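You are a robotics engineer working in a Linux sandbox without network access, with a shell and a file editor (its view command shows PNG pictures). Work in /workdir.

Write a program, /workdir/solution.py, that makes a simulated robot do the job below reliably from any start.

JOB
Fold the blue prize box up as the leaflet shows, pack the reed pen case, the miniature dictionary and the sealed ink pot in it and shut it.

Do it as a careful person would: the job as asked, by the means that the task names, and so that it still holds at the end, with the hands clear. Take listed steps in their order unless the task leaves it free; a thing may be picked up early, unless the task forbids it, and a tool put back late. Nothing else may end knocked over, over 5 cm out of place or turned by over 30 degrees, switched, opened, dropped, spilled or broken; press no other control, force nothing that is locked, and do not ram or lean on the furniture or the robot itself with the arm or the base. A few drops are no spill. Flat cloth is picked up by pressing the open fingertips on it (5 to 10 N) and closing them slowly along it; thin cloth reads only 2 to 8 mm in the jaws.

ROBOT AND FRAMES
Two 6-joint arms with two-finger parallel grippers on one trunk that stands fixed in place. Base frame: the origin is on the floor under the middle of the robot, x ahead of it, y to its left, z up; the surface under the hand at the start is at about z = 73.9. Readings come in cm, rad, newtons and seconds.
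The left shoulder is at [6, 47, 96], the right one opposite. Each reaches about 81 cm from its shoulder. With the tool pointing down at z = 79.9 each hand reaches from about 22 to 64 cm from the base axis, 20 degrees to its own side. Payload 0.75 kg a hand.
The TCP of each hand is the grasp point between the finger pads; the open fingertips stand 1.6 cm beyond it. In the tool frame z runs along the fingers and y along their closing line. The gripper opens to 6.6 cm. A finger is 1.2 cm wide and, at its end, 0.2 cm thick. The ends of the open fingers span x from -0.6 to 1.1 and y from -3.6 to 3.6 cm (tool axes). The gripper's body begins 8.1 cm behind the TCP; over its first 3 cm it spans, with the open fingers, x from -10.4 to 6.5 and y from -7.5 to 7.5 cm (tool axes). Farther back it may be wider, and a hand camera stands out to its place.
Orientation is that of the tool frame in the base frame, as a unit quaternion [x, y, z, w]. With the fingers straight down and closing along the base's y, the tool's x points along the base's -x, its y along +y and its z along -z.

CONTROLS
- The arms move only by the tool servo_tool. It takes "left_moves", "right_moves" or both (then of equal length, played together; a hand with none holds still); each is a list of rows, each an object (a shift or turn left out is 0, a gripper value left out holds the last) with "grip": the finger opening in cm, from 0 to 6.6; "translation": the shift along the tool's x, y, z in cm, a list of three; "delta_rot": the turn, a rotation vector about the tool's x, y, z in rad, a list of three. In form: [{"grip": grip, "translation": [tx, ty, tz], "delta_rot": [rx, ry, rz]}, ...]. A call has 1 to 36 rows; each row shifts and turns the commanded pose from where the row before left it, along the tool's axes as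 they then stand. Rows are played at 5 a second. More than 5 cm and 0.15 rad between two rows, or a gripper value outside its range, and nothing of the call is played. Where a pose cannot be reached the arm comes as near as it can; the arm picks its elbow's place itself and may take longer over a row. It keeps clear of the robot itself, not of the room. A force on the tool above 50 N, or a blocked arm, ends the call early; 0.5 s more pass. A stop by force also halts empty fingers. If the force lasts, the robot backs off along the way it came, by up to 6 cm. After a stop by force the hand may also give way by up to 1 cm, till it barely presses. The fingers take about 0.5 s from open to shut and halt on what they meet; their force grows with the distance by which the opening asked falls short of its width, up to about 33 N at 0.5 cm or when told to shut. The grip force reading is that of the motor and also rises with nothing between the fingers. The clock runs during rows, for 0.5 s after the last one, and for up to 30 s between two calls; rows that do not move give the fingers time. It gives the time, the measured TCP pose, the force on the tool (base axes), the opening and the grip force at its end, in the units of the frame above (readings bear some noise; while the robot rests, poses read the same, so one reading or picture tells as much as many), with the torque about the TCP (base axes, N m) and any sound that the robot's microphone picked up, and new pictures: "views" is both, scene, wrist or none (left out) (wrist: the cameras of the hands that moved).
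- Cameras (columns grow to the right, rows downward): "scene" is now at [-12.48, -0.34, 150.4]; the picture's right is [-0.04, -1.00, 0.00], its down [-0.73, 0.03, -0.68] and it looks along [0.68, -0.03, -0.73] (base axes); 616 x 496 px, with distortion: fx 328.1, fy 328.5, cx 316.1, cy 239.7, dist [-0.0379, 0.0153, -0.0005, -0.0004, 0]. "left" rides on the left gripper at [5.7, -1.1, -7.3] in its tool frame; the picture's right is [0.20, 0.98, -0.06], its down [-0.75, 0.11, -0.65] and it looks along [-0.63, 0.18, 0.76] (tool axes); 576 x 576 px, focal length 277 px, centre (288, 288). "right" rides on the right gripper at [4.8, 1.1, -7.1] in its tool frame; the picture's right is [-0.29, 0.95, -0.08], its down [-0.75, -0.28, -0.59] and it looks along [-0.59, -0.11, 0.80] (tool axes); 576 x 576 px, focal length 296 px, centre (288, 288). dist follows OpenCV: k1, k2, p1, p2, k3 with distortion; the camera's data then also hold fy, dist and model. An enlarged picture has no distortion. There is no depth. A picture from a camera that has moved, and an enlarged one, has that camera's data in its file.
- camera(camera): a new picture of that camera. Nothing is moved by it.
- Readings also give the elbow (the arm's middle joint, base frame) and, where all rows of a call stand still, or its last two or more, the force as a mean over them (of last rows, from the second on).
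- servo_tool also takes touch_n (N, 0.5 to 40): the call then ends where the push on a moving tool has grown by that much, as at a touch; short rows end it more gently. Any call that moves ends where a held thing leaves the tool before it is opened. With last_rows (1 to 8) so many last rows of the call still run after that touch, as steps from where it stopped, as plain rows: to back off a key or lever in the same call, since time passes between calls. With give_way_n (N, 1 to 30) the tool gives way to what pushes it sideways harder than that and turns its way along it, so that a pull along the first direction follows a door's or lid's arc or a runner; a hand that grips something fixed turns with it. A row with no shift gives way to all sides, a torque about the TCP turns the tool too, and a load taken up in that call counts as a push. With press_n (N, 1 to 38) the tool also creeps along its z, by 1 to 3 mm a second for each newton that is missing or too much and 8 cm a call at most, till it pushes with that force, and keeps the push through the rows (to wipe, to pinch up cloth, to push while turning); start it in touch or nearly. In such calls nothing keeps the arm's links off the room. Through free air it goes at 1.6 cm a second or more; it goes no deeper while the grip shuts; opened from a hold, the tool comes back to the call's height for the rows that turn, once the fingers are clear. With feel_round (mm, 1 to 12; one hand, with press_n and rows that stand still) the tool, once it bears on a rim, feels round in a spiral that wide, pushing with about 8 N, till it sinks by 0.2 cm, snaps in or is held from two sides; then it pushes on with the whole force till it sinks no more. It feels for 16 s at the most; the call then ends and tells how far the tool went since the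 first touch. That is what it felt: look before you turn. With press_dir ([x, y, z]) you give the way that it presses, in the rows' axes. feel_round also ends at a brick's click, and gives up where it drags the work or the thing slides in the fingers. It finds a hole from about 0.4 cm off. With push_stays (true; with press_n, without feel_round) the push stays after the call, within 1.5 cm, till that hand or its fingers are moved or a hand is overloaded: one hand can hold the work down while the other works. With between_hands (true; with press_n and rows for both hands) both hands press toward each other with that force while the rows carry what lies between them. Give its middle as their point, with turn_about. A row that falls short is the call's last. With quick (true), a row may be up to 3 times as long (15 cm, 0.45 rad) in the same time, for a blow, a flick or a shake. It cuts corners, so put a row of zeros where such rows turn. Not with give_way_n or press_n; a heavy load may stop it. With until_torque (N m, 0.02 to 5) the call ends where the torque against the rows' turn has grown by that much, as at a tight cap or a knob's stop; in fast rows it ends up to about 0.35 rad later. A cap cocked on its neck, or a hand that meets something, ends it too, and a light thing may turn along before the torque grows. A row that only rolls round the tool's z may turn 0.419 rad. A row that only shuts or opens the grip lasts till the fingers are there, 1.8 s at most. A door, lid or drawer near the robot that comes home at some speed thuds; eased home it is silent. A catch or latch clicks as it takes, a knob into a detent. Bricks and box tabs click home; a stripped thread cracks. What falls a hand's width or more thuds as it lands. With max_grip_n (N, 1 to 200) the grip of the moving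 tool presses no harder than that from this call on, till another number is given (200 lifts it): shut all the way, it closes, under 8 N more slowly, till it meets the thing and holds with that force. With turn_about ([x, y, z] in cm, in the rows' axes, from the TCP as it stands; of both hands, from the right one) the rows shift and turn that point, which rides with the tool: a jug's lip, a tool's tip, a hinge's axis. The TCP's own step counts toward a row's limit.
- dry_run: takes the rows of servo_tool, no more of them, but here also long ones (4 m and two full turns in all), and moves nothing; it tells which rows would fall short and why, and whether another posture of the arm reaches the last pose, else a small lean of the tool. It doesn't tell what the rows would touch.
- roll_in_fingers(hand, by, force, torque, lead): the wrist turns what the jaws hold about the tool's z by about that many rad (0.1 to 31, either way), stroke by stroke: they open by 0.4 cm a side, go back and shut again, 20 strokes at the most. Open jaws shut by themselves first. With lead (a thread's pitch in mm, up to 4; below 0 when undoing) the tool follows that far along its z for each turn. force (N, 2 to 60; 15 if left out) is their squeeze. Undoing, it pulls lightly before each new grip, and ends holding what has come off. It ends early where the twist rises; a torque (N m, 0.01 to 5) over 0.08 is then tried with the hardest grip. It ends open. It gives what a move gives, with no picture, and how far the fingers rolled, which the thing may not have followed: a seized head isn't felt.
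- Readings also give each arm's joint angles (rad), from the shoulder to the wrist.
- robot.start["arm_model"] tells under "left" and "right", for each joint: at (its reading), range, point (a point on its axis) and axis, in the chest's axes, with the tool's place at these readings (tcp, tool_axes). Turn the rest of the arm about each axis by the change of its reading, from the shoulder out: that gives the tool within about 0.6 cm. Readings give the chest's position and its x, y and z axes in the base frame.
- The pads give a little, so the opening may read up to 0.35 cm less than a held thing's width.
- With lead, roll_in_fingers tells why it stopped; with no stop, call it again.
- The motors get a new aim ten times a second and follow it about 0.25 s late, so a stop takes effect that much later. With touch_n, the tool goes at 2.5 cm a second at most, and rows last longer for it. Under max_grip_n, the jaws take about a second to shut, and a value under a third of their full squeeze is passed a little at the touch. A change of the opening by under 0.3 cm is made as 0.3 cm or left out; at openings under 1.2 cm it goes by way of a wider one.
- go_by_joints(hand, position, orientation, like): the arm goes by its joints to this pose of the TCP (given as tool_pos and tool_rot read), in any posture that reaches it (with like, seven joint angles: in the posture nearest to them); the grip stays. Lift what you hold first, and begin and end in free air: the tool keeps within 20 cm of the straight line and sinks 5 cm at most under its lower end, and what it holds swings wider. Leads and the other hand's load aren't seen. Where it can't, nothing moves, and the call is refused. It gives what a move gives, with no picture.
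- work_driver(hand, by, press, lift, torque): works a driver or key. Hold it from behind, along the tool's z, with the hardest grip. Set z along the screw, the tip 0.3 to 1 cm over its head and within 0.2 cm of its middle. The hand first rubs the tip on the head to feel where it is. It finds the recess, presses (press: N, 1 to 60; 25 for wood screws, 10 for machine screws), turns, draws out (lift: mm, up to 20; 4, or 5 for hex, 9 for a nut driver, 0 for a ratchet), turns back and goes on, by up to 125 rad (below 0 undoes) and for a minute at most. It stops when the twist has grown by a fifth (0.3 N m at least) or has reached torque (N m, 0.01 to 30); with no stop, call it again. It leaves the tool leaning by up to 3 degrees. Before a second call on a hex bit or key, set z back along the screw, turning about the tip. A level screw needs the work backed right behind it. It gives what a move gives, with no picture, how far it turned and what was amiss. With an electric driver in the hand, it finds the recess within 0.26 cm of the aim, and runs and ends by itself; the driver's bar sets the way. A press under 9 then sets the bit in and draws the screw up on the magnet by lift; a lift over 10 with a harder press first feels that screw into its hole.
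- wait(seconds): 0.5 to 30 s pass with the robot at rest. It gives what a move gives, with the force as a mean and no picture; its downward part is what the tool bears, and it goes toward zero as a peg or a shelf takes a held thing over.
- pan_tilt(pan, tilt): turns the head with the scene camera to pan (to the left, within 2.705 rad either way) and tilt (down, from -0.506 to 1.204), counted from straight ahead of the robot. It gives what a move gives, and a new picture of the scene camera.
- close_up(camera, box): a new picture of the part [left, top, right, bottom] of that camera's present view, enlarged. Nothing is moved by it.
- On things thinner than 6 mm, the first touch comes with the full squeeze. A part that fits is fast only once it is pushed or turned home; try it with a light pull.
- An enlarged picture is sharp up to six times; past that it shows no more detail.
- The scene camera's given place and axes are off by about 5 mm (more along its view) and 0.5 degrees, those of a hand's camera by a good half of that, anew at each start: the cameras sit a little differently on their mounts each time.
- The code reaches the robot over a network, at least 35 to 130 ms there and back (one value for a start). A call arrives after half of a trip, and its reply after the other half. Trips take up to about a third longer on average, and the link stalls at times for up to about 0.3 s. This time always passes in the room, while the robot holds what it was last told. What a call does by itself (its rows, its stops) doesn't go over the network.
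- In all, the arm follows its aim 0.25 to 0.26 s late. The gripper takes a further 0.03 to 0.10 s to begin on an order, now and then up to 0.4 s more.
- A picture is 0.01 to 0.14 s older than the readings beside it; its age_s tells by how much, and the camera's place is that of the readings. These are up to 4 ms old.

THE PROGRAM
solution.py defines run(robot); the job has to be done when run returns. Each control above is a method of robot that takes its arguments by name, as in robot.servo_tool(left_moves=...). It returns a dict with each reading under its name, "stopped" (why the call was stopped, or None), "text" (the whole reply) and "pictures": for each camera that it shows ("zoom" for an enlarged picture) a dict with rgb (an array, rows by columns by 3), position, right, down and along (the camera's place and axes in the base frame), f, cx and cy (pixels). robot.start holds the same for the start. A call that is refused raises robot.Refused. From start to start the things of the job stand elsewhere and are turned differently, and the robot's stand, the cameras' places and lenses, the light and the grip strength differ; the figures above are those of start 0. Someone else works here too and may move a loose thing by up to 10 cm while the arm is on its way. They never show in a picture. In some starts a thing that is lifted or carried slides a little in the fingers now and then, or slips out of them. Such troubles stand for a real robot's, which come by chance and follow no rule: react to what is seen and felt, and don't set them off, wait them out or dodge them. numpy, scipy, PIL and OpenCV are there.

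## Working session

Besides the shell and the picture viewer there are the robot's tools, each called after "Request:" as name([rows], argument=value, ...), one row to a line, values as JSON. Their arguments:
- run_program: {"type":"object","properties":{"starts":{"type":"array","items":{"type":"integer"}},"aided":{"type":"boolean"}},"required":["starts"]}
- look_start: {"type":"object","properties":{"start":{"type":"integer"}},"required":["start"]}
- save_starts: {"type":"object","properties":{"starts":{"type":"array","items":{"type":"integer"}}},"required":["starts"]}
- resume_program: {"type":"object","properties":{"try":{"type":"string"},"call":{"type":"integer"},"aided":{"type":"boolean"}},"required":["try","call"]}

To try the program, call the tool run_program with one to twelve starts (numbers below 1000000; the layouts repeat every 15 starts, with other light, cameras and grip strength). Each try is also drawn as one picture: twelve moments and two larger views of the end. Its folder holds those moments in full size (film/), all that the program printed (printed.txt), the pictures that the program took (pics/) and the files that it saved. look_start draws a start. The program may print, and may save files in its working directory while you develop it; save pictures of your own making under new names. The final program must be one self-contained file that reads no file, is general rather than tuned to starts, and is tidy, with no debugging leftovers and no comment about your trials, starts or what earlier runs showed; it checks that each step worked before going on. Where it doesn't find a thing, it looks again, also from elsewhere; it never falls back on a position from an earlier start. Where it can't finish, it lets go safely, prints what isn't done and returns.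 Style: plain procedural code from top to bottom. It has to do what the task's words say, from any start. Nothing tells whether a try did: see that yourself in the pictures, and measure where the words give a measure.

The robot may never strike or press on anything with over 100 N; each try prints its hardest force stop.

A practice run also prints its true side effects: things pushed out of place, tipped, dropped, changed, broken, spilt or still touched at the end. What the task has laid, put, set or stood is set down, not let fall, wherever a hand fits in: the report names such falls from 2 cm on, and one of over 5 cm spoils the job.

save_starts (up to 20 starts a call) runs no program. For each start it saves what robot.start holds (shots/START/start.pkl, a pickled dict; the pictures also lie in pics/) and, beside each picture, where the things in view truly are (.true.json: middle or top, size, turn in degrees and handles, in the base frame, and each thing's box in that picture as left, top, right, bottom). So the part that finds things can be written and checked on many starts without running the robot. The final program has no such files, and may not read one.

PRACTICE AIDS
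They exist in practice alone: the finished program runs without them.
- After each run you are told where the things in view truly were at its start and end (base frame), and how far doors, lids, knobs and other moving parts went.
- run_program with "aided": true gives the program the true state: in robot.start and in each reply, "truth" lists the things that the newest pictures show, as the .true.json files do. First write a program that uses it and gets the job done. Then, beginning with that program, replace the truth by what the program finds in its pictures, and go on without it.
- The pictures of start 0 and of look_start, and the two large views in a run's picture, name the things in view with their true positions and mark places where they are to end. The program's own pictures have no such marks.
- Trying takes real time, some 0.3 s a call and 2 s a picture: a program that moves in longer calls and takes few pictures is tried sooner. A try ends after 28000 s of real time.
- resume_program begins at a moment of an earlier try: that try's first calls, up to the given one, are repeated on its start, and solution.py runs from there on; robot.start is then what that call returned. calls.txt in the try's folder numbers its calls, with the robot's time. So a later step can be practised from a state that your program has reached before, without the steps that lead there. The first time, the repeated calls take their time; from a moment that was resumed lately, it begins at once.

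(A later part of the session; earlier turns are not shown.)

```bash
cd /workdir && cat dev/hands.py && cat dev/steps.py
```

```text
from things import *
# ---------------------------------------------------------------- working at the box

OTHER = {'left': 'right', 'right': 'left'}


class GiveUp(Exception):
    pass


def persist(step, *args):
    """Repeats a step till it tells that it has worked."""
    what = ' '.join([step.__name__, *(a for a in args if isinstance(a, str))]).replace('_', ' ')
    troubled = False
    for _ in range(8):
        try:
            if troubled:
                let_go()
                S['moved'] = {**{name: (max(a - 16, min(a, 0)), a + 16) for name, a in S['angles'].items() if name not in S['locked']}, **S['moved']}
                inspect()
            troubled = False
            if step(*args):
                return
        except (RuntimeError, S['robot'].Refused) as trouble:
            print(f'{what}: {trouble}')
            troubled = True
    raise GiveUp(what)


def let_go():
    """Takes all force off, puts back what a hand still carries, and draws the hands away."""
    wait(1)
    S['gripped'] = False
    for h, arm in ARM.items():
        origin, arm['load'] = arm['load'], None
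        if origin is not None and width_of(h) > 1.5:
            travel({h: key(origin)}, within=9)
        if arm['post'] not in ('aside', *RESTS):
            here, width = tip_of(h), width_of(h) + 1.5
            move({h: [here] + [key(here, width)] * 3 + [here @ pose(None, -5 * Z)]}, step=1, max_grip_n=200)
    rest()


def boxed(point):
    """A waypoint of the box's frame in the base frame."""
    tip, grip, push = as_key(point)
    return key(S['box'] @ tip, grip, S['box'][:3, :3] @ push)


def work(paths, step=2.5, **options):
    move({h: [boxed(point) for point in path] for h, path in paths.items()}, step, **options)


def reach(points, height=None, within=0.25):
    """Takes hands to waypoints at the box; unless the other hand holds it, sees that it is still there."""
    height = height or clear_height()
    if any(ARM[h]['push'].any() for h in SIDE if h not in points):
        return travel({h: boxed(point) for h, point in points.items()}, height, within)
    travel({h: key(raised(boxed(point)[0], height), point[1]) for h, point in points.items()}, height, 9)
    if look() < 3:
        work({h: [point] for h, point in points.items()}, within=within)
        if look() < 0.5:
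            return
    raise RuntimeError('the box has moved')


def aside(*hands):
    goals = {h: boxed(pose(aim(-90 * SIDE[h], 15, 180), (-3, 4 + 24 * SIDE[h], 11))) for h in hands
             if ARM[h]['post'] not in ('aside', RESTS[0])}
    if goals:
        travel(goals, within=9)
    for h in goals:
        ARM[h]['post'] = 'aside'


def expect(**creases):
    """Notes the creases about to move, with the least, the likely and the largest angle that each may then have."""
    S['angles'].update({name: likely for name, (_, likely, _) in creases.items()})
    S['moved'] = {name: (low, high) for name, (low, _, high) in creases.items()}


def inspect(*hands):
    """Takes these hands out of the view and measures the creases that have moved."""
    aside(*hands)
    look(**S['moved'])
    S['moved'] = {}
    return S['angles']


def pin(h, u, v, R):
    """Pins the card down with the closed fingertips."""
    reach({h: key(pose(R, (u, v, 1.5)), 0)}, within=0.3)
    work({h: [pose(R, (u, v, 0.6)), *(key(pose(R, (u, v, 0.35)), push=-force * Z) for force in (9, 18, 22))]}, 0.3)
    look()


def hold(h, v, R):
    if ARM[h]['post'] != v:
        inspect(OTHER[h])
        pin(h, 0, v, R)
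        ARM[h]['post'] = v


from fold import *
# ---------------------------------------------------------------- the job

def set_up():
    persist(find_blank)
    persist(calibrate)
    persist(find_things, *SIZES)
    for name in SIZES:
        persist(make_room, name)
    persist(slide_box, WORK, 1.7)
    persist(calibrate)


def fold_sides():
    for step in (start_fold, fold_wall):
        for name in ('near', 'far'):
            persist(step, name)
    for name in ('near_fe', 'far_fe', 'near_be', 'far_be'):
        persist(fold_ear, name)


def fold_front():
    persist(raise_front)
    persist(roll_front)


def fold_lid():
    persist(raise_back)
    for name in ('far_wing', 'near_wing'):
        persist(bend_rim, name)
        persist(fold_wing, name)
    persist(bend_rim, 'flap')
    persist(slide_box, PACK)


def pack_things():
    for name in SIZES:
        persist(pack, name)


def shut_box():
    persist(shut_lid)


STAGES = [set_up, fold_sides, fold_front, fold_lid, pack_things, shut_box]


def run(robot):
    begin(robot)
    for i, stage in enumerate(STAGES):
        try:
            stage()
        except GiveUp as step:
            print(f'Could not {step}. Not done:', ', '.join(s.__name__.replace('_', ' ') for s in STAGES[i:]))
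            try:
                let_go()
            except (RuntimeError, robot.Refused) as trouble:
                print(f'The hands could not be drawn away: {trouble}')
            return
    print('The box is folded, packed and shut.')
```

```bash
cd /workdir && cat dev/fold.py
```

```text
from pack import *
# ---------------------------------------------------------------- folding

UPRIGHT = aim(0, 0, 0)
STARTS = {  # from crease to edge, place along the crease, the hand's heading, span, press, roll
    'near': (4.32, -4.8, 90, 5.6, 28, 32),
    'far': (4.32, -4.8, 90, 5.6, 30, 32),
    'top': (4.79, 0, 0, 6.2, 28, 42)}
SQUEEZES = (20, 14, 22, 11)
FLOOR_HOLD = (4.8, aim(-80, 28, 180))
RIMS = {  # turn of the box, place along the crease, distance from it, the fingers' angle to it, bend
    'far_wing': (14, 19.6, 2.6, 12, 128),
    'near_wing': (-14, 19.6, 2.6, 18, 128),
    'flap': (-14, 0, 1.3, 110, 101)}


def on_table(place, turn=0):
    return pose(rz(np.radians(turn)), (*place, S['box'][2, 3]))


def slide_blank(target):
    """At each end of the blank one fingertip rides on the card, which keeps the other on its edge and off the table."""
    def hooks(share, out, z, down=0, inward=0):
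        B, keys = between(S['box'], target, share), {}
        for h, name, length in (('right', 'inner', 4.12), ('left', 'flap', 3.53)):
            C = crease_frame(name)
            tip = leaned(h, B @ pad(C, tilted(C, 7), length + out, z, 1.8), B[:3, 1])
            keys[h] = key(inv(S['box']) @ tip, 1.8, -down * Z - inward * SIDE[h] * Y)
        return keys

    reach(hooks(0, 0.8, 1.4), within=0.25)
    way = [hooks(0, 0.8, 0.5), hooks(0, 0.8, HALF, 7), hooks(0, 0, HALF, 9, 2), hooks(0, 0, HALF, 13, 3)]
    way += [hooks(share, 0, HALF, 13, 7.5) for share in (0, 0.25, 0.5, 0.75, 1, 1)]
    way += [hooks(1, 0, HALF, 7), hooks(1, 0.5, HALF, 2), hooks(1, 0.8, 2)]
    work({h: [keys[h] for keys in way] for h in SIDE}, 0.5)
    S['box'] = target


def take_box_to(target, u):
    """The right hand grips the front wall at u, unless it holds it already, and slides the box by it."""
    if not S['gripped']:
        on_wall = pose(UPRIGHT, (u, -6.32, 2.8))
        reach({'right': key(on_wall, 3.5)})
        work({'right': [key(on_wall, 0.5)] * 5}, max_grip_n=20)
    here = ARM['right']['goal']
    move({'right': [here] * 2 + [target @ inv(S['box']) @ here] * 2}, 0.8, turn=0.04)
    S.update(box=target, gripped=True)


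def let_wall_go():
    here, S['gripped'] = ARM['right']['goal'], False
    move({'right': [here] * 3 + [key(here, 3.5)] * 3 + [raised(here, 7)]}, max_grip_n=200)


def slide_box(place, within=2.5):
    """Brings the box to where the arms reach the next piece of work well."""
    if S['gripped'] or apart(S['box'], on_table(place)) > within:
        if S['locked']:
            take_box_to(on_table(place), 0)
            let_wall_go()
        else:
            slide_blank(on_table(place))
        inspect(*SIDE)
    return apart(S['box'], on_table(place)) <= within


def crease_frame(name, along=0):
    """On a flat crease: x toward the panel's free edge, z up."""
    _, point, axis, _ = PANELS[name]
    axis = np.array([*axis, 0.])
    return pose(np.stack([np.cross(Z, axis), -axis, Z], 1), np.array([*point, 0.]) + along * abs(axis))


def pad(C, R, x, z, width):
    """The pose that has the tip of the outer finger's pad at x, z of a crease's frame; with the width negative, the inner's."""
    return pose(R, apply(C, [x, 0, z]) - np.sign(R[:, 1] @ C[:3, 0]) * R[:, 1] * width / 2)


def tilted(C, tilt, R=UPRIGHT):
    return rotm(np.radians(tilt) * C[:3, 1]) @ R


def outer_spot(name, v, **angles):
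    """Where a spot on a panel's outer face goes, as x, z in the frame of the front or back crease."""
    p = apply(frames(angles)[name], [0, v, -HALF])
    return np.array([p[1] * np.sign(v) - 6.65, p[2]])


def is_started(name):
    return S['angles'][name] + S['angles']['inner'] * (name == 'top') > 9


def start_fold(name):
    """One fingertip presses on the card behind the crease, the other squeezes the edge, and the hand rolls.

    On slippery card the first slides on till the crease's groove catches it; there it bears a harder squeeze."""
    if is_started(name):
        return True
    h, (length, along, heading, span, press, roll) = 'right', STARTS[name]
    C, slid = crease_frame(name, along), 0

    def at(tilt, z, grip, force, out=0):
        return key(pad(C, tilted(C, tilt, aim(heading, 0)), length - span - 0.1 + out + slid / 2, z, 0.2 - span + slid), grip, -force * Z)

    persist(slide_box, WORK, 1.7 if along else 3)
    aside(OTHER[h])
    reach({h: at(6, 1.5, 6.6, 0, 0.5 * span - 2.6)}, within=0.15)
    expect(**{name: (0, 19, 38)})
    landing = [at(6, z, 6.6, force, 0.5 * span - 2.6) for z, force in ((0.85, 0), (0.5, 2))]
    work({h: landing + [at(6, 0.45, span, force) for force in (2, 2, 2, 10, 20, press)]}, 0.3)
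    for tilt in range(5, -2, -1):
        work({h: [at(tilt, max(0.1 * tilt - 0.15, HALF), span, press)]})
        inner_tip_bears = (S['box'] @ C)[:3, 1] @ S['reply'][h + '_ft_torque'] > -0.05
        if inner_tip_bears and tilt < 5:
            break
    S['tries'][name] += 1
    squeeze = SQUEEZES[(S['tries'][name] - 1) % len(SQUEEZES)]
    work({h: [at(tilt - less, HALF, 3, press) for less in (0, 0, 0.5, 1, 1.5, 2)]}, max_grip_n=squeeze)
    tilt -= 2
    for last, limit, relief in ((-10, 22, 0), (-16, 16, 1), (-23, 13, 3), (-roll, 10, 5)):
        if width_of(h) < 3.4:
            break
        caught, slid, press = width_of(h) < 4.2, max(span - 0.2 - width_of(h), 0), press - relief
        work({h: [at(a, 0.2, 3, press) for a in range(last, tilt, 3)][::-1]}, max_grip_n=25 if caught else min(squeeze, limit))
        tilt = last
    move({h: [key(tip_of(h), 3, -press * k * Z) for k in (0.7, 0.4)] + [key(tip_of(h), width_of(h) + 0.4)] * 2})
    move({h: [raised(tip_of(h), 4)]}, 0.7, max_grip_n=200)
    inspect(h)
    return is_started(name)


def note_rest(name, want):
    """Adds to a crease's next bend what its angle lacks."""
    if S['angles'][name] > want - 25:
        S['extra'][name] = min(S['extra'][name] + (want - S['angles'][name]) / 0.8, 18)
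    return S['angles'][name]


def fold_wall(name):
    """One finger scoops the lifted edge up and bends it well past its angle, since the card springs back."""
    persist(start_fold, name)
    persist(slide_box, WORK, 3.5)
    hold('left', *FLOOR_HOLD)
    C, length = crease_frame(name, -3.2), STARTS[name][0]
    R, low, way = tilted(C, 5, aim(90, 18, 180)), np.clip(length * sin(S['angles'][name]) - 0.6, 0.1, 0.4), []
    for a in np.linspace(S['angles'][name], 145 + S['extra'][name], 18):
        x, z = (length * cos(a), length * sin(a) - 1.3) if a < 90 else ((length - 1.3) * cos(a), (length - 1.3) * sin(a))
        way.append(pad(C, R, x + HALF * sin(a) - 0.2 * max(cos(a), 0), max(z - HALF * cos(a), low), 6.6))
    reach({'right': key(pad(C, R, length + 0.7, low, 6.6), 6.6)})
    expect(**{name: (0, 84, 110)}, **{ear: (-40, -12, 4) for ear in HINGES if PANELS[ear][0] == name})
    work({'right': way}, 0.6, max_grip_n=200)
    insist('right', 16)
    wait(7)
    work({'right': way[:6:-2]})
    inspect('right')
    return note_rest(name, 84) > 78


def fold_ear(name):
    """Breaks the crease by the ear's low corner, then pinches the ear toward the side, which the other finger backs."""
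    wall, h = PANELS[name][0], 'right' if name.endswith('fe') else 'left'
    side, end = (1 if wall == 'far' else -1), SIDE[h]

    def at(u, v, z, width, force=0):
        return key(pose(aim(-90 * end, 25 + 7 * end, 180), (side * (u - width / 2), end * (6.33 + v), z)), width, -end * force * Y)

    if S['angles'][name] > 70:
        return True
    persist(slide_box, WORK, 3.5)
    hold(OTHER[h], *(FLOOR_HOLD if h == 'right' else (-10, aim(80, 18, 180))))
    look(**{wall: (66, 100), name: (-40, 110)})
    first, outside_ear = S['angles'][name], np.clip(abs(corners(np.eye(4), S['angles'], [name])[:, 0]).max() + 1, 11.2, 13.4)
    reach({h: at(outside_ear, 4, 1, outside_ear - 6.8) if first < 45 else at(10, 5, 1.5, 4.3)})
    expect(**{name: (-40, 86, 120), wall: (66, S['angles'][wall], 100)})
    if first < 45:
        work({h: [at(8.9 - 3.8 * sin(a), 4 * cos(a) + 0.5 * sin(a), 1.1, 3.8, 3 * max(sin(a), 0)) for a in np.linspace(min(first, 0), 110, 12)]}, 0.7)
        work({h: [at(5.3, 3, 1.4, 4.3), at(6.5, 5, 1.5, 4.3), at(10, 5, 1.5, 4.3)]}, 1.2)
    way = [at(10, 2.6, 1.5, 4.3), at(10, 0, 1.8, 4.8, 3)]
    for a in np.linspace(100, 140, 9):
        outer = np.interp(a, [100, 130], [9.9, 9.05])
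        way.append(at(outer, 3.5 * cos(a), 0.015 * a + 0.4, outer - 8.65 + 3.5 * sin(a), 4))
    work({h: way}, 0.5)
    wait(7)
    work({h: [at(9.3, 2.8, 2, 2.9)]}, 0.7)
    return inspect(h)[name] > 70


def raise_front():
    """Scoops the front wall up by its inner half and holds it upright."""
    persist(start_fold, 'top')
    hold('left', 2.2, aim(-90, 40, -90))
    C = crease_frame('front')
    R = tilted(C, 45)
    way = [pad(C, R, 8.3, 0.65, 6.6)]
    for a in np.linspace(2, 92, 16):
        width, spot = np.interp(a, [30, 80], [6.6, 3]), outer_spot('inner', -14.64, front=a, top=20 + 0.25 * a, inner=3 + 0.1 * a)
        way.append(key(pad(C, R, *spot, width), width, 3 * C[:3, :3] @ [-sin(1.5 * a), 0, cos(1.5 * a)]))
    reach({'right': key(pad(C, R, 10, 0.7, 6.6), 6.6)}, within=0.15)
    expect(front=(0, 52, 80), top=(0, 27, 60), inner=(2, 4, 6))
    work({'right': way}, 0.6)
    wait(7)
    work({'right': way[:6:-2]})
    return inspect('right')['front'] > 38


def double_front():
    """One finger rolls the inner wall down and draws the front wall back meanwhile, which would else wedge the ears under it."""
    C, (front, top, inner) = crease_frame('front', 5.2), (S['angles'][name] for name in ('front', 'top', 'inner'))
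    first = min(front + top + inner, 170)
    square = max(140, first + 10)
    slopes = [first - 27, first, square, 190, 215, 240, 270]
    fronts = [front - 14, front, min(90, front + 0.75 * (square - first)), 80, 81, 85, 90]
    tops = [top - 6, top, max(top, 22), 40, 46, 54, 66]

    def at(slope):
        front, top = np.interp(slope, slopes, fronts), np.interp(slope, slopes, tops)
        x, z = outer_spot('inner', -14.64, front=front, top=top, inner=slope - front - top)
        x += np.interp(slope, [170, 230], [0.3, 0])
        tilt, width = (np.degrees(np.arctan2(z - 1.5, 0.3 - x)), np.hypot(z - 1.5, 0.3 - x)) if slope > 190 else (40, 4.6)
        push = np.interp(slope, [87, 190], [0, 4]) * C[:3, :3] @ [-0.5 * max(sin(slope), 0), 0, cos(min(slope, 180))]
        return key(pad(C, tilted(C, min(tilt, 42)), x, z, -width), width, push)

    reach({'right': at(slopes[0])})
    expect(front=(30, 90, 94), top=(10, 36, 40), inner=(20, 72, 80))
    work({'right': [at(a) for a in np.linspace(slopes[0], 180, 13)[1:]]}, 0.6)
    work({'right': [at(a) for a in range(185, 256, 5)]}, 0.3, max_grip_n=20)
    work({'right': pinch(0, z=tip_of('right')[2, 3] - S['box'][2, 3])}, max_grip_n=200)


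def pinch(grip, rock=0, z=1.8):
    return [key(pose(tilted(crease_frame('front'), tilt), (5.2, -6.33, z)), grip, -4 * Z) for tilt in np.linspace(0, rock, 5)]


def flatten_front():
    """Pinches the double wall shut; where the tabs drag on the floor, rocking the hand lifts them."""
    for _ in range(4):
        work({'right': pinch(width_of('right') + 0.6) + pinch(0)})
        if width_of('right') < 1.15:
            return width_of('right') > 0.5
        work({'right': pinch(0, 14)})
    return False


def press_ridge():
    """One fingertip presses on the double wall's ridge; the lower one bears on the wall's inner face, so that it can't slip off.

    The pinch brings the tabs over their slots only under a light press, and lets them sink only when it is eased."""
    def at(v, z, force=0):
        return key(pose(aim(-20, 28, -90), (-5.7, v, z)), 1.6 if force > 18 else 2, -force * (Z + 0.1 * Y))

    def press(*forces):
        work({'left': [at(-5.7, 4.3, force) for force in forces]}, 0.3)

    reach({'left': at(-5.2, 5.6)}, within=0.2)
    work({'left': [at(-5.2, 4.6), at(-5.7, 4.6), at(-5.7, 4.3, 9)]}, 0.3)
    for force in (31, 33, 34, 35):
        work({'right': pinch(0) * 3})
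        press(16, 22, 27, force)
        work({'right': pinch(0) * 2}, max_grip_n=8)
        work({'right': pinch(1.4)}, max_grip_n=200)
        wait(7)
        press(22, 15, 9)
        if S['clicks']:
            break
    work({'left': [at(-5.7, 4.3), at(-5.2, 7)]})


def roll_front():
    """The right hand pinches the double wall shut and slides the box toward the left, which presses the tabs into the floor."""
    hold('left', 2.2, aim(-90, 40, -90))
    double_front()
    if flatten_front():
        aside('left')
        S['box'] = on_table((WORK[0], -3.5))
        work({'right': pinch(0)}, 0.8, turn=0.04)
        look()
        press_ridge()
    work({'right': pinch(6.6)})
    if inspect(*SIDE)['front'] > 80 and S['clicks']:
        S['locked'] = dict.fromkeys(('front', 'top', 'inner', 'far', 'near', 'far_fe', 'near_fe'), 90)
        S['angles'].update(S['locked'])
    return bool(S['locked'])


def press_wall(tip):
    move({'right': [tip] + [key(tip, 0, -force * Z) for force in (4, 8, 12)]}, turn=0.03, max_grip_n=200)


def start_back():
    """The left hand pins the back wall and the right one lifts the tray, so that this crease breaks and not the lid's."""
    if S['angles']['back'] > 5:
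        return True
    take_box_to(on_table((WORK[0], -13)), 4)
    pin('left', -2.5, 9, aim(-70, 34, 180))
    crease, upright = S['box'] @ pose(None, 6.65 * Y), ARM['right']['goal']
    way = [crease @ pose(rotm(-a * X)) @ inv(crease) @ upright for a in np.linspace(0, 0.6, 13)]
    expect(back=(0, 13, 30), lid=(-5, 0, 10))
    move({'right': way})
    wait(7)
    move({'right': way[:3:-1]})
    aside('left')
    press_wall(upright)
    return inspect()['back'] > 5


def raise_back():
    """Tips the box by its front wall, so that a finger gets far under the lid, and holds the back wall upright."""
    def at(tilt, x, z):
        return pad(C, tilted(C, tilt), x, z, 6.6)

    if S['angles']['back'] > 37:
        return True
    persist(start_back)
    take_box_to(on_table(PACK), 4)
    C, edge, upright = crease_frame('back', -1.5), S['box'] @ pose(None, (0, -6.8, -HALF)), ARM['right']['goal']
    move({'right': [edge @ pose(rotm(0.35 * (1 - S['angles']['back'] / 37) * X)) @ inv(edge) @ upright]}, 0.8, turn=0.03)
    travel({'left': boxed(key(at(70, 22, 9.5), 6.6))}, 15)
    expect(back=(0, 46, 80), lid=(0, 0, 50))
    work({'left': [at(70, 10.6, 6)]}, 0.8)
    press_wall(upright)
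    way = [at(80 - 0.5 * a, *outer_spot('lid', 18.9, back=a, lid=4 + 0.07 * a)) for a in np.linspace(27, 90, 12)]
    work({'left': way}, 1)
    wait(7)
    work({'left': way[:1:-1] + [way[2] @ pose(None, -10 * Z)]})
    return inspect('left')['back'] > 37


def steady_box(name):
    """The right hand turns the box so that the left one reaches a rim of the lid, and holds it down."""
    take_box_to(on_table((PACK[0], -2), RIMS[name][0]), 4)
    press_wall(ARM['right']['goal'])
    look()


def rim_grip(name):
    """The pose on the flat blank with a wing or the flap between the left hand's pads."""
    _, along, out, slant, _ = RIMS[name]
    C = crease_frame(name, along)
    z = -cos(slant) * abs(C[:3, 1]) - sin(slant) * C[:3, 0]
    return pose(np.stack([np.cross(z, Z), -Z, z], 1), apply(C, out * X))


def expect_rim(name, angle):
    expect(back=(25, S['angles']['back'], 75), lid=(-10, S['angles']['lid'], 30), **{name: (-10, angle, 115)})


def bend_rim(name):
    """Grips a wing or the flap by its faces and turns it about its crease."""
    def at(angle, grip, off=0):
        return key(frames({**S['angles'], name: angle})[name] @ rim_grip(name) @ pose(None, -off * Z), grip)

    if S['angles'][name] > 0.48 * RIMS[name][4]:
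        return True
    steady_box(name)
    first, last = S['angles'][name], RIMS[name][4] + S['extra'][name]
    reach({'left': at(first, 3.5, 4)})
    expect_rim(name, 0.6 * last)
    work({'left': [at(first, 3.5)]}, 1, within=0.15, max_grip_n=200)
    work({'left': [at(first, 0)] * 5 + [at(a, 0) for a in np.linspace(first, last, 28)]})
    wait(7)
    work({'left': [at(a, 0) for a in np.linspace(last, 0.62 * last, 12)] + [at(0.62 * last, 1.6, off) for off in (0, 0, 0, 2, 4)]}, 1)
    return inspect('left')[name] > 0.48 * RIMS[name][4]


def fold_wing(name):
    """One finger gets behind the lid, the other on the bent wing's outer face, and they pinch it well past its angle.

    The box turns a little under the push, so the hand follows it by sight."""
    def at(angle, lift=8, out=0, down=0):
        x, z = 2.9 * cos(angle - 3), 2.8 * sin(angle - 3) + HALF
        roll = np.clip(np.degrees(np.arctan2(x + 2.8, z)), 0, 50)
        width = z / cos(roll)
        middle = apply(C, [x + out, 0, z - HALF - down] + ry(np.radians(roll)) @ [0.55, 0, -width / 2])
        return key(frames(dict(S['angles'], back=S['angles']['back'] + lift))['lid'] @ pose(tilted(C, roll, R), middle), width)

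    persist(bend_rim, name)
    persist(raise_back)
    steady_box(name)
    C, R, first = crease_frame(name, RIMS[name][1]), rim_grip(name)[:3, :3], min(S['angles'][name], 80) - 10
    way = [at(first, 0, 4, 1.5), at(first, 0, 0, 1.2), *map(at, np.linspace(first, 162 + S['extra'][name] / 2, 30))]
    reach({'left': way[0]})
    expect_rim(name, 92)
    work({'left': way[1:3]}, 0.8, within=0.15)
    for part in (way[3:17], way[17:25]):
        work({'left': part}, 0.5, max_grip_n=24)
        look()
    work({'left': way[25:]}, 0.5)
    wait(7)
    work({'left': way[:4:-1] + [at(first, 0, 1, 1.2), way[0]]}, 0.8, max_grip_n=200)
    inspect('left')
    return note_rest(name, 92) > 85


def on_back(back, lid, push=(0, 0, 0)):
    """The left hand with one fingertip on the lid; as that comes down, the other gets behind the back wall."""
    C, width, tilt = crease_frame('back'), np.interp(back + lid, [60, 118], [2, 6.3]), np.interp(back + lid, [66, 116], [58, 40])
    return key(pad(C, tilted(C, tilt), *outer_spot('lid', 16.45, back=back, lid=lid), -width - 0.3), width, push)


def lower_lid():
    """The right hand's fingertips stop the box from sliding, while the left pushes the lid over till its wings are inside."""
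    def stop(v):
        return key(pose(aim(90, 48), (0, v, 3.4)), 6.6)

    back, lid = S['angles']['back'], S['angles']['lid']
    way = [on_back(a, max(lid, np.interp(a, [38, 70, 80, 88], [0, 10, 16, 26]))) for a in np.linspace(back - 8, 88, 7)]
    reach({'right': stop(-8.3), 'left': key(pose(None, 9 * Y) @ way[0][0], way[0][1])})
    expect(back=(30, 55, 94), lid=(0, 35, 96))
    work({'right': [stop(-7.1)]}, 0.4)
    work({'left': way + [on_back(90, max(lid, a), -force * (Y + Z)) for a, force in ((36, 1), (44, 1.5), (55, 1.5), (63, 1.5))]}, 0.5)
    work({'right': [stop(-13)]}, 1)
    S['angles'].update(back=89, lid=61)
    aside('right')
    look(lid=(44, 72), far_wing=(0, 100), near_wing=(0, 100))


def astride(*stations, push=0 * Y):
    """Waypoints through stations: the lower fingertip's place, the angle at which the upper holds the lid, the share of the push."""
    C, way = crease_frame('back'), []
    rows = [np.r_[low, outer_spot('lid', 21, back=89, lid=lid) - low, share] for low, lid, share in stations]
    for a, b in zip(rows[:1] + rows, rows):
        for x, z, across, up, share in np.linspace(a, b, 2 + int(abs(b - a)[:4].max() / 0.3))[1:]:
            width = np.hypot(across, up)
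            way.append(key(pad(C, tilted(C, -np.degrees(np.arctan2(up, across))), x, z, -width), width, share * push))
    return way


def tuck_flap():
    """The left hand backs the box. One finger of the right bends the flap, and the other leads the lid down.

    Only the flap's spring keeps the lid shut, so it is bent no more than it must be."""
    def at(angle, flap, slack, share):
        return outer_spot('flap', 25.85, back=89, lid=max(angle, lid), flap=flap), max(angle, lid) - slack, share

    lid, flap = min(S['angles']['back'] + S['angles']['lid'] - 89, 76), min(S['angles']['flap'], 62)
    tip, width, _ = astride(at(0, flap, 8, 0))[0]
    reach({'right': key(pose(None, 1.3 * Z) @ tip, width)}, 13, within=0.15)
    expect(back=(30, 87, 94), lid=(25, 68, 96), flap=(-20, 90, 100))
    bend, S['tuck'] = S['tuck'], S['tuck'] + 6
    work({'right': astride(at(0, flap, 8, 0), at(60, 75, 5, 0.5), push=2.5 * Y - 1.5 * Z)}, 0.4)
    work({'left': [on_back(90, 59, -2 * Y)]}, 0.2)
    work({'right': astride(at(60, 75, 5, 0.5), at(62, 95, 2, 1), push=2.5 * Y - 1.5 * Z)}, 0.4)
    insist('right', 7, S['box'][:3, :3] @ unit(2 * Y - Z))
    insist('left', 7, S['box'][:3, 1])
    left, right = (ARM[h]['push'] @ S['box'][:3, :3] for h in ('left', 'right'))
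    work({'left': [on_back(90, 59, 1.1 * left)],
          'right': astride(at(62, 95, 2, 1), at(64, bend, 0, 1.1), at(74, bend, 0, 1.1), at(74, bend - 2, -5, 1.1), push=right)}, 0.4)
    work({'left': [on_back(90, 59, share * left) for share in (0.8, 0.5, 0.3)],
          'right': astride(at(74, bend - 2, -5, 1.1), ((-12.85, 5.6), 82, 0.3), ((-14.6, 5.3), 84, 0), push=right)}, 0.4)


def shut_lid():
    def on_lid(lid):
        return (-15.4, 19.7 - 0.175 * lid), lid, 0

    slope = inspect(*SIDE)['back'] + S['angles']['lid']
    if slope < 148:
        persist(slide_box, PACK, 2.5 if slope < 80 else 9)
        lower_lid()
    elif slope < 170:
        reach({'left': on_back(84, 65)})
    if slope < 170:
        tuck_flap()
    else:
        reach({'right': astride(on_lid(70))[0]})
    expect(back=(30, 87, 94), lid=(25, 94, 98), flap=(-20, 86, 100), far_wing=(-10, 90, 100), near_wing=(-10, 90, 100))
    work({'right': astride(on_lid(85), on_lid(92))}, 0.3)
    move({'right': [key(ARM['right']['goal'], push=-2 * Z)]})
    wait(8)
    work({'left': [pose(None, Y + Z) @ inv(S['box']) @ ARM['left']['goal']]})
    aside('left')
    work({'right': astride(on_lid(84))}, 0.3)
    rest()
    wait(3)
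    angles = inspect()
    return angles['back'] + angles['lid'] > 176 and min(angles[name] for name in ('back', 'flap', 'far_wing', 'near_wing')) > 60
```

```bash
cd /workdir && ls runs/122_start103 && cat runs/122_start103/printed.txt | head -30 && wc -l runs/122_start103/calls.txt && grep -v -E "servo_tool|camera|close_up|wait" runs/122_start103/calls.txt | head; sed -n 1,5p runs/122_start103/calls.txt | cut -c1-250; grep -i -E "stop|held|short" runs/122_start103/calls.txt | cut -c1-200 | head -20; cat solution.py | head -60
```

```text
calls.txt
film
film.png
pics
printed.txt
solution.py
pack sealed ink pot: the box has moved
pack sealed ink pot: the box has moved
pack sealed ink pot: the box has moved
pack sealed ink pot: the box has moved
pack sealed ink pot: the box has moved
pack sealed ink pot: the box has moved
pack sealed ink pot: the box has moved
pack sealed ink pot: the box has moved
Could not pack sealed ink pot. Not done: pack things, shut box
742 runs/122_start103/calls.txt
1 1.3 s pan_tilt
1 1.3 s pan_tilt
2 6.0 s servo_tool
3 6.1 s close_up
4 6.7 s close_up
5 6.9 s close_up
def run(robot):
    r=robot.start; o=robot.camera(camera='scene')
    for x in o['truth']:
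        if x['name'] in('blue prize box','sealed ink pot'): print(x['name'],x['centre'],x.get('tilt'))
    print([l for l in r['text'].split('\n') if not l.startswith(('left','chest','head'))])
```

```bash
cd /workdir && cat dev/dbg.py && cat dev/res.sh dev/e1.py dev/tr.sh
```

```text
from steps import *
def draw(pic,T,ang={},fit=None,sc=1):
    im=cv2.resize(pic['rgb'],None,fx=sc,fy=sc,interpolation=cv2.INTER_CUBIC); F=frames(ang)
    if fit is None or 'k' not in fit:
      for n,q in PANELS.items():
        Q=apply(T@F[n],np.c_[q[3],np.zeros(len(q[3]))])
        if (Q[:,2]>1).all(): cv2.polylines(im,[((project(pic,Q)+.5)*sc*16-8).astype('i4')],True,(255,255,0),1,cv2.LINE_AA,4)
    else:
      for k,g in zip(fit['k'],fit['good']):
        p=project(pic,apply(T@F[NAMES[RIM_PANEL[k]]],RIM_POINT[k]))
        cv2.circle(im,tuple(((p+.5)*sc).astype(int)),1,(0,255,0) if g else (255,0,0),-1)
    return im
import pickle,base64,time
from PIL import Image
np.set_printoptions(precision=2,suppress=True,linewidth=200)
TN={'':'floor','inner wall':'inner','wall top':'top','front wall':'front','back wall':'back','lid':'lid','lid flap':'flap','left side':'near','right side':'far','left front ear':'near_fe','right front ear':'far_fe','left back ear':'near_be','right back ear':'far_be','left lid wing':'near_wing','right lid wing':'far_wing'}
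D=dict(done=0,skip=0,depth=0,stop=999,held=False,t0=time.time())
def log(*a):
    print(*a,file=open('log.txt','a'))
class Spy:
    def __init__(s,r): s.r=r; s.n=0; s.truth={}; s.fresh={}; s.start=r.start; s.Refused=r.Refused; s.note(r.start)
    def note(s,o):
        if o.get('truth') and o.get('pictures'):
            s.fresh={TN.get(t['name'].replace('blue prize box','').strip(),t['name']):t for t in o['truth']}
            for n in SIZES:
                if n in s.fresh and n in s.truth and np.abs(np.subtract(s.fresh[n]['centre'],s.truth[n]['centre'])).max()>.25 and D['done']<29:
                    t=s.fresh[n]; log('   THING',n.split()[-1],s.truth[n]['centre'],'->',t['centre'],t['yaw'],t.get('tilt'))
            s.truth.update(s.fresh)
    def __getattr__(s,n):
        f=getattr(s.r,n)
        def g(**k):
            s.n+=1; o=f(**k); s.note(o)
            if n not in('close_up','camera','dry_run','pan_tilt'):
                for l in o['text'].split('\n'):
                    if l.strip() and not l.startswith(('time_s','left_','right_','chest','head pan')) and 'joints allow' not in l and 'stops so far' not in l: log('   [%d %.0fs]'%(s.n,o['time_s']),l[:110])
            return o
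        return g
def ckpt(tag):
    pickle.dump(({k:v for k,v in S.items() if k not in('robot','check')},ARM,S['robot'].n,D['done'],S['robot'].truth),open('ck_%s_%d.pkl'%(tag,S['robot'].n),'wb'))
_begin=begin
def begin(robot):
    if 'BLOB' not in globals(): return _begin(Spy(robot))
    s,a,n,D['skip'],t=min((pickle.loads(base64.b64decode(b)) for b in BLOB),key=lambda c:sum(abs(joints(c[0]['reply'],h)-joints(robot.start,h)).sum() for h in SIDE)); S.update(gripped=False,tuck=106,missed=None,clicks=0,tries=dict.fromkeys(HINGES,0),locked={k:90 for k,v in s['angles'].items() if v==90 and s['angles']['front']==90}); S.update(s); S['extra']={**dict.fromkeys(HINGES,0),**s['extra']}; ARM.update(a); S['robot']=Spy(robot); S['robot'].n=n; S['robot'].truth=t
_persist=persist
def persist(step,*args):
    top=D['depth']==0
    if top:
        D['done']+=1
        if D['done']<=D['skip']: return
        if D['done']>min(D['stop'],D['skip']+D.get('steps',99)): raise SystemExit
    tag=step.__name__+' '+' '.join(a.split()[-1] for a in args if isinstance(a,str))
    def f(*a):
        n=S['robot'].n
        if top: log('== %d %s #%d t%.0f real %.0f'%(D['done'],tag,n,S['reply']['time_s'],time.time()-D['t0']))
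        try: ok=step(*a)
        except RuntimeError as e: log('   ERROR',tag,e); [rep(h) for h in SIDE if ARM[h]['post'] is None and ARM[h]['goal'][2,3]<95]; fail(); raise
        if not ok: log('   FAILED',tag); print('failed',tag,S['robot'].n); fail()
        return ok
    f.__name__=step.__name__; D['depth']+=1
    try: _persist(f,*args)
    finally: D['depth']-=1
    if top: ckpt('%02d'%D['done'])
def fail():
    D['fails']=D.get('fails',0)+1
    if D['fails']>=D.get('maxfail',99): peek('failed'); raise SystemExit
def rep(h,tag=''):
    B=inv(S['box']); log('  ',tag,h,'goal',(B@ARM[h]['goal'])[:3,3],'at',(B@tip_of(h))[:3,3],'push',ARM[h]['push'].round(1),'F',S['reply'][h+'_wrist_force'],'w',width_of(h),S['reply'][h+'_grasp_force'])
_insist=insist
def insist(h,*a,**k): _insist(h,*a,**k); rep(h,'insist')
def edge_pts(p,step=1.0):
    p=np.array(p,float); out=[]
    for a,b in [(i,(i+1)%4) for i in range(4)]+[(4+i,4+(i+1)%4) for i in range(4)]+[(i,i+4) for i in range(4)]:
        out+=list(np.linspace(p[a],p[b],int(np.linalg.norm(p[a]-p[b])/step)+2))
    return np.array(out)
BLK=[ring(*b[:4],b[4])+ring(*b[:4],b[5]) for b in HAND_BLOCKS]
BODYP=np.concatenate([edge_pts(b) for b in BLK]); BODYS=[hull(b) for b in BLK]
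FING=[ring(-0.2,.8,0,s*.26,1.78)+ring(-2.8,2.4,s*.6,s*3.3,-5.5) for s in (-1,1)]; FINGP=[edge_pts(f) for f in FING]; FINGS=[hull(f) for f in FING]
def hand_geo(T,w):
    return apply(T,np.concatenate([BODYP,FINGP[0]-[0,w/2,0],FINGP[1]+[0,w/2,0]])), placed(np.array(BODYS+[placed(FINGS[0],pose(None,(0,-w/2,0))),placed(FINGS[1],pose(None,(0,w/2,0)))]),T)
def sdist(P,solids): return (solids[...,:3]@P.T+solids[...,3:]).max(1).min()
_command_for,_send=command_for,send; PEND={h:[] for h in SIDE}
def command_for(h,goal,grip,push):
    PEND[h].append((goal,grip)); return _command_for(h,goal,grip,push)
def send(commands,**o):
    check(commands); _send(commands,**o)
    if D.get('trace') and D['trace'](D['done']):
        for h in commands: rep(h,'#%d'%S['robot'].n)
def check(commands):
    n=max(map(len,commands.values())); m={}
    def low(k,v): m[k]=min(m.get(k,99),v)
    for i in list(range(n))[::-2]:
        G={}
        for h in SIDE:
            tip,w=PEND[h][i] if h in commands else (ARM[h]['goal'],ARM[h]['grip'])
            G[h]=hand_geo(reachable(h,tip)@inv(TIP),w)
            if h in commands:
                T=commands[h][i][0]; q=ik(h,T); P=hand_geo(T,w)[0]
                low(h+' slab',np.maximum(P[:,0]-17.8,P[:,2]-83.5).min()-1); low(h+' q5',np.degrees(q[4])-10); low(h+' lim',np.degrees(np.minimum(q-LOW,HIGH-q)[[0,3,4,5]].min())-4)
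                if 'box' in S:
                    low(h+' low',G[h][0][:len(BODYP),2].min()-S['box'][2,3]-1.5); low(h+' far',63.5-G[h][0][:,0].max())
                    low(h+' reach',spare(h,tip)+3*(tip[2,3]>S['box'][2,3]+6))
        low('hands',min(sdist(G['left'][0],G['right'][1]),sdist(G['right'][0],G['left'][1]))-1)
    for h in SIDE: PEND[h].clear()
    bad={k:round(float(v),1) for k,v in m.items() if v<-.05}
    old=S.get('bad',{}); S['bad']=bad
    if any(v<old.get(k,.3)-.3 for k,v in bad.items()): log('   CHECK',S['robot'].n+1,bad)
def true_box():
    r=S['robot']; f=r.truth['floor']; ys=[f['yaw']]
    for k,off in(('back',0),('front',180),('near',90),('far',-90)):
        if k in r.fresh: a=r.fresh[k]['axis']; ys.append((np.degrees(np.arctan2(a[1],a[0]))-off+180)%360-180)
    return pose(rz(np.radians(np.mean(ys))),f['centre'])
def record(pic,tag):
    r=S['robot']
    pickle.dump(dict(pic={k:v for k,v in pic.items() if k not in('soft','blue','linear','rgb')},png=cv2.imencode('.png',pic['rgb'])[1],S={k:({a:b for a,b in v.items() if a!='pictures'} if k=='reply' else v) for k,v in S.items() if k not in('robot','check')},ARM={h:{k:v for k,v in ARM[h].items() if k!='views'} for h in SIDE},fresh=r.fresh,truth=r.truth),open('s_%03d_%s.pkl'%(r.n,tag),'wb'))
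def changes():
    r=S['robot']; A={k:t['now'] for k,t in r.truth.items() if 'now' in t}; D['stale']=set(A)-set(r.fresh)
    old=D.setdefault('shown',{}); ch={k:v for k,v in A.items() if abs(v-old.get(k,0))>1.5}; old.update(ch)
    return A,' '.join('%s=%.0f'%kv for kv in sorted(ch.items()))
def peek(tag):
    scene_picture(corners(S['box'],S['angles']),14); r=S['robot']
    if r.truth: f=r.truth['floor']; log('  ',tag,'#%d'%r.n,changes()[1],f['centre'][:2],f['yaw'],f['tilt'] or '')
_wait=wait
def wait(s):
    _wait(s)
    if D['held'] and s>1: peek('held')
    if s==1: log('   let_go widths',width_of('left'),width_of('right'))
_fit_box=fit_box
def fit_box(pic,*a,**k): D['fit']=f=_fit_box(pic,*a,**k); D['pic']=pic; return f
_look=look
def look(**ranges):
    r=S['robot']; n=r.n; d=_look(**ranges); o='   look #%d%s d%.1f s%.2f (%.1f %.1f %.1f)'%(r.n,'!'*(r.n-n-1),d,D['fit']['share'],*S['box'][:2,3],yaw_of(S['box']))
    if D.get('rec'): record(D['pic'],'look')
    if not r.truth: log(o,' '.join('%s=%.0f'%(k,S['angles'][k]) for k in ranges)); return d
    if D['done']<=8 and d<.3: S['toff']=inv(S['scene'])@S['box']@inv(true_box())
    e=gap(S['box'],S['scene']@S.get('toff',np.eye(4))@true_box()); A,ch=changes()
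    bad=' '.join('%s %.0f/%.0f%s'%(k,v,A.get(k,0),'?'*(k in D['stale'])) for k,v in S['angles'].items() if abs(v-A.get(k,0))>(99 if k in('top','inner') and S['angles']['front']>80 else 2.5 if k in ranges else 9 if k in('top','inner') else 6) and (k not in D['stale'] or k in ranges))
    log(o,ch,'OFF %.1f %.1f %.1f'%(e[0],e[1],np.degrees(e[5])) if np.hypot(*e[:2])>.25 or abs(e[5])>.03 else '','EST '+bad if bad else '')
    return d
_sightings=sightings
def sightings(pic,name,own=None):
    f=_sightings(pic,name,own); r=S['robot']; o=''
    if D.get('rec'): record(pic,name.split()[-1])
    if f and name in r.truth and 'toff' in S:
        t=r.truth[name]; T=S['scene']@S['toff']; per=90 if name==POT else 180
        o='err %s %.0f'%((f[0]['pose'][:2,3]-apply(T,t['centre'])[:2]).round(1),(yaw_of(f[0]['pose'])-t['yaw']-yaw_of(T)-90*(name==BOOK)+per/2)%per-per/2)
    log('   see #%d'%r.n,own or 'scene',name.split()[-1],[int(t['cost']) for t in f],*([f[0]['pose'][:2,3].round(1),apply(inv(S['box']),f[0]['pose'][:3,3]).round(1),f[0]['size'].round(1)] if f else []),o)
    return f
_work=work
def work(paths,step=2.5,**o):
    c=D.get('chunk',{}).get(D['done'])
    if not c: return _work(paths,step,**o)
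    n=max(map(len,paths.values()))
    for i in range(0,n,c):
        _work({h:p[i:i+c] or p[-1:] for h,p in paths.items()},step,**o)
        for h in paths:
            rep(h)
            if D.get('wrist'): tipshot(h,D['wrist'])
        peek('row %d/%d'%(min(i+c,n),n))
def tipshot(h,s,r=55):
    p=S['robot'].start['pictures'].get(h) or dict(f=290,cx=288,cy=288)
    uv=project(dict(f=p['f'],cx=288,cy=288),apply(inv(ARM[h]['mount']),[.3,s*width_of(h)/2,1.5]))
    pic=S['robot'].close_up(camera=h,box=[int(v) for v in np.clip(np.r_[uv-r,uv+r],0,576)])['pictures']['zoom']
    Image.fromarray(pic['rgb']).save('w_%03d.png'%S['robot'].n)
#!/bin/bash
# res.sh 'run1 run2 (globs)' ck 'python settings'  -> builds solution.py for resume_program
cd /workdir; f=$(for r in $1; do ls runs/$r/ck_$2_*.pkl; done); echo "$3" > dev/e2.py; python3 dev/mk.py e2.py $f; echo $f
D.update(rec=True,held=True,maxfail=10)
#!/bin/bash
cd /workdir; cat ${2:-$(ls -d runs/*/ | tail -1)}/log.txt | sed 's/  */ /g; s/\[ /[/g; s/ push \[0. 0. -4.\]//; s/goal \[[^]]*\] //' | grep -v "push \[0. 0. 0.\]" | cut -c1-130 | tail -${1:-40}
```

```bash
cd /workdir && awk '{printf "%s:%s%s ", $1, int($2), substr($4,1,1)} NR%14==0{print ""}' runs/122_start103/calls.txt | sed -n 32,44p; ls runs/122_start103/pics | grep -E "right|left" | grep png | tr '\n' ' '; echo; for r in 128 129; do cat runs/${r}_start103/printed.txt | cut -c1-700; tail -2 runs/${r}_start103/calls.txt; done; cat dev/things.py | head -120 | grep -n "def "
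```

```text
435:953s 436:957s 437:962s 438:962c 439:963c 440:963c 441:963c 442:967s 443:967c 444:968s 445:969s 446:970s 447:972s 448:974s 
449:976s 450:982s 451:982s 452:983s 453:983c 454:984s 455:985s 456:986s 457:987s 458:988s 459:991s 460:995s 461:999s 462:1000c 
463:1000c 464:1000c 465:1000c 466:1004s 467:1004c 468:1006s 469:1006s 470:1008s 471:1011s 472:1013s 473:1019s 474:1020s 475:1021s 476:1022s 
477:1023s 478:1023c 479:1023c 480:1024c 481:1026w 482:1032s 483:1034s 484:1037s 485:1038c 486:1038c 487:1039c 488:1043s 489:1043c 490:1045s 
491:1046s 492:1047s 493:1048s 494:1049s 495:1049c 496:1051s 497:1054s 498:1057s 499:1061s 500:1061c 501:1066s 502:1067s 503:1067c 504:1068s 
505:1069s 506:1070s 507:1071s 508:1072s 509:1074s 510:1077s 511:1079s 512:1085s 513:1086s 514:1087s 515:1088s 516:1089s 517:1089c 518:1089c 
519:1090c 520:1092w 521:1097s 522:1100s 523:1103s 524:1104c 525:1104c 526:1105c 527:1109s 528:1109c 529:1111s 530:1112s 531:1113s 532:1114s 
533:1115s 534:1115c 535:1117s 536:1120s 537:1122s 538:1127s 539:1127c 540:1131s 541:1132c 542:1133s 543:1134s 544:1136s 545:1139s 546:1141s 
547:1147s 548:1148s 549:1149s 550:1150s 551:1151s 552:1151c 553:1151c 554:1152c 555:1154w 556:1159s 557:1162s 558:1165s 559:1165c 560:1166c 
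561:1166c 562:1171s 563:1171c 564:1173s 565:1174s 566:1175s 567:1175s 568:1176s 569:1176c 570:1178s 571:1181s 572:1184s 573:1188s 574:1188c 
575:1193s 576:1193c 577:1195s 578:1196s 579:1197s 580:1198s 581:1201s 582:1203s 583:1209s 584:1210s 585:1211s 586:1211c 587:1212c 588:1212c 
589:1214w 590:1220s 591:1223s 592:1226s 593:1226c 594:1227c 595:1227c 596:1232s 597:1232c 598:1234s 599:1235s 600:1235s 601:1236s 602:1237s 
603:1237c 604:1239s 605:1242s 606:1245s 607:1249s 608:1249c 609:1254s 610:1254c 611:1255s 612:1256s 613:1257s 614:1259s 615:1260s 616:1261s 
000_left.png 000_right.png 008_left.png 011_left.png 013_left.png 015_left.png 018_left.png 020_left.png 024_right.png 026_right.png 029_right.png 031_right.png 033_right.png 036_right.png 049_left.png 070_right.png 099_left.png 101_left.png 104_left.png 106_left.png 108_left.png 111_left.png 115_right.png 117_right.png 119_right.png 121_right.png 124_right.png 126_right.png 471_left.png 497_right.png 521_right.png 558_right.png 598_right.png 634_right.png 668_right.png 709_right.png 745_right.png 786_right.png 
blue prize box [38.4, 0.2, 75.0] 0
sealed ink pot [44.3, -7.4, 80.4] 2
[43.89, -7.52, 81.38] [-0.011, 0.995, 0.004, 0.103] 3.55 [-5.1, -7.2, 0.0]
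474 1020.0 s camera
475 1020.3 s camera
blue prize box [39.5, -5.7, 75.0] 0
sealed ink pot [41.6, -47.3, 82.5] 0
['time_s: 1013.5', 'right_tool_pos: [41.32, -47.59, 83.4]', 'right_tool_rot: [0.061, 0.99, 0.01, 0.129]', 'right_wrist_force: [0.2, 0.4, -5.6]', 'right_ft_torque: [-0.04, -0.19, 0.0]', 'right_width: 3.56', 'right_grasp_force: 13.4', 'right_joint angles: [-0.023, 0.138, 0.0, 2.265, 0.019, 0.48, 0.084]', 'right_elbow: [15.99, -47.19, 124.9]', "right joints allow a turn about the tool's z of: [2.967, -3.142]"]
472 1013.5 s servo_tool
473 1013.7 s camera
10:def block(thing):
14:def distance(a, b):
18:def covered(pic, own, height):
28:def pixels_per_cm(pic):
32:def kernel(pic, cm):
36:def colour_masks(pic, hidden, table=None):
55:def outside(points, polygon):
62:def patches(pic, mask, hidden):
75:def fit_block(pic, patch, rim, T, size, loose):
80:    def unpack(x):
83:    def misfit(x):
92:def packed_caps(pic, hidden):
105:def sightings(pic, name, own=None):
```

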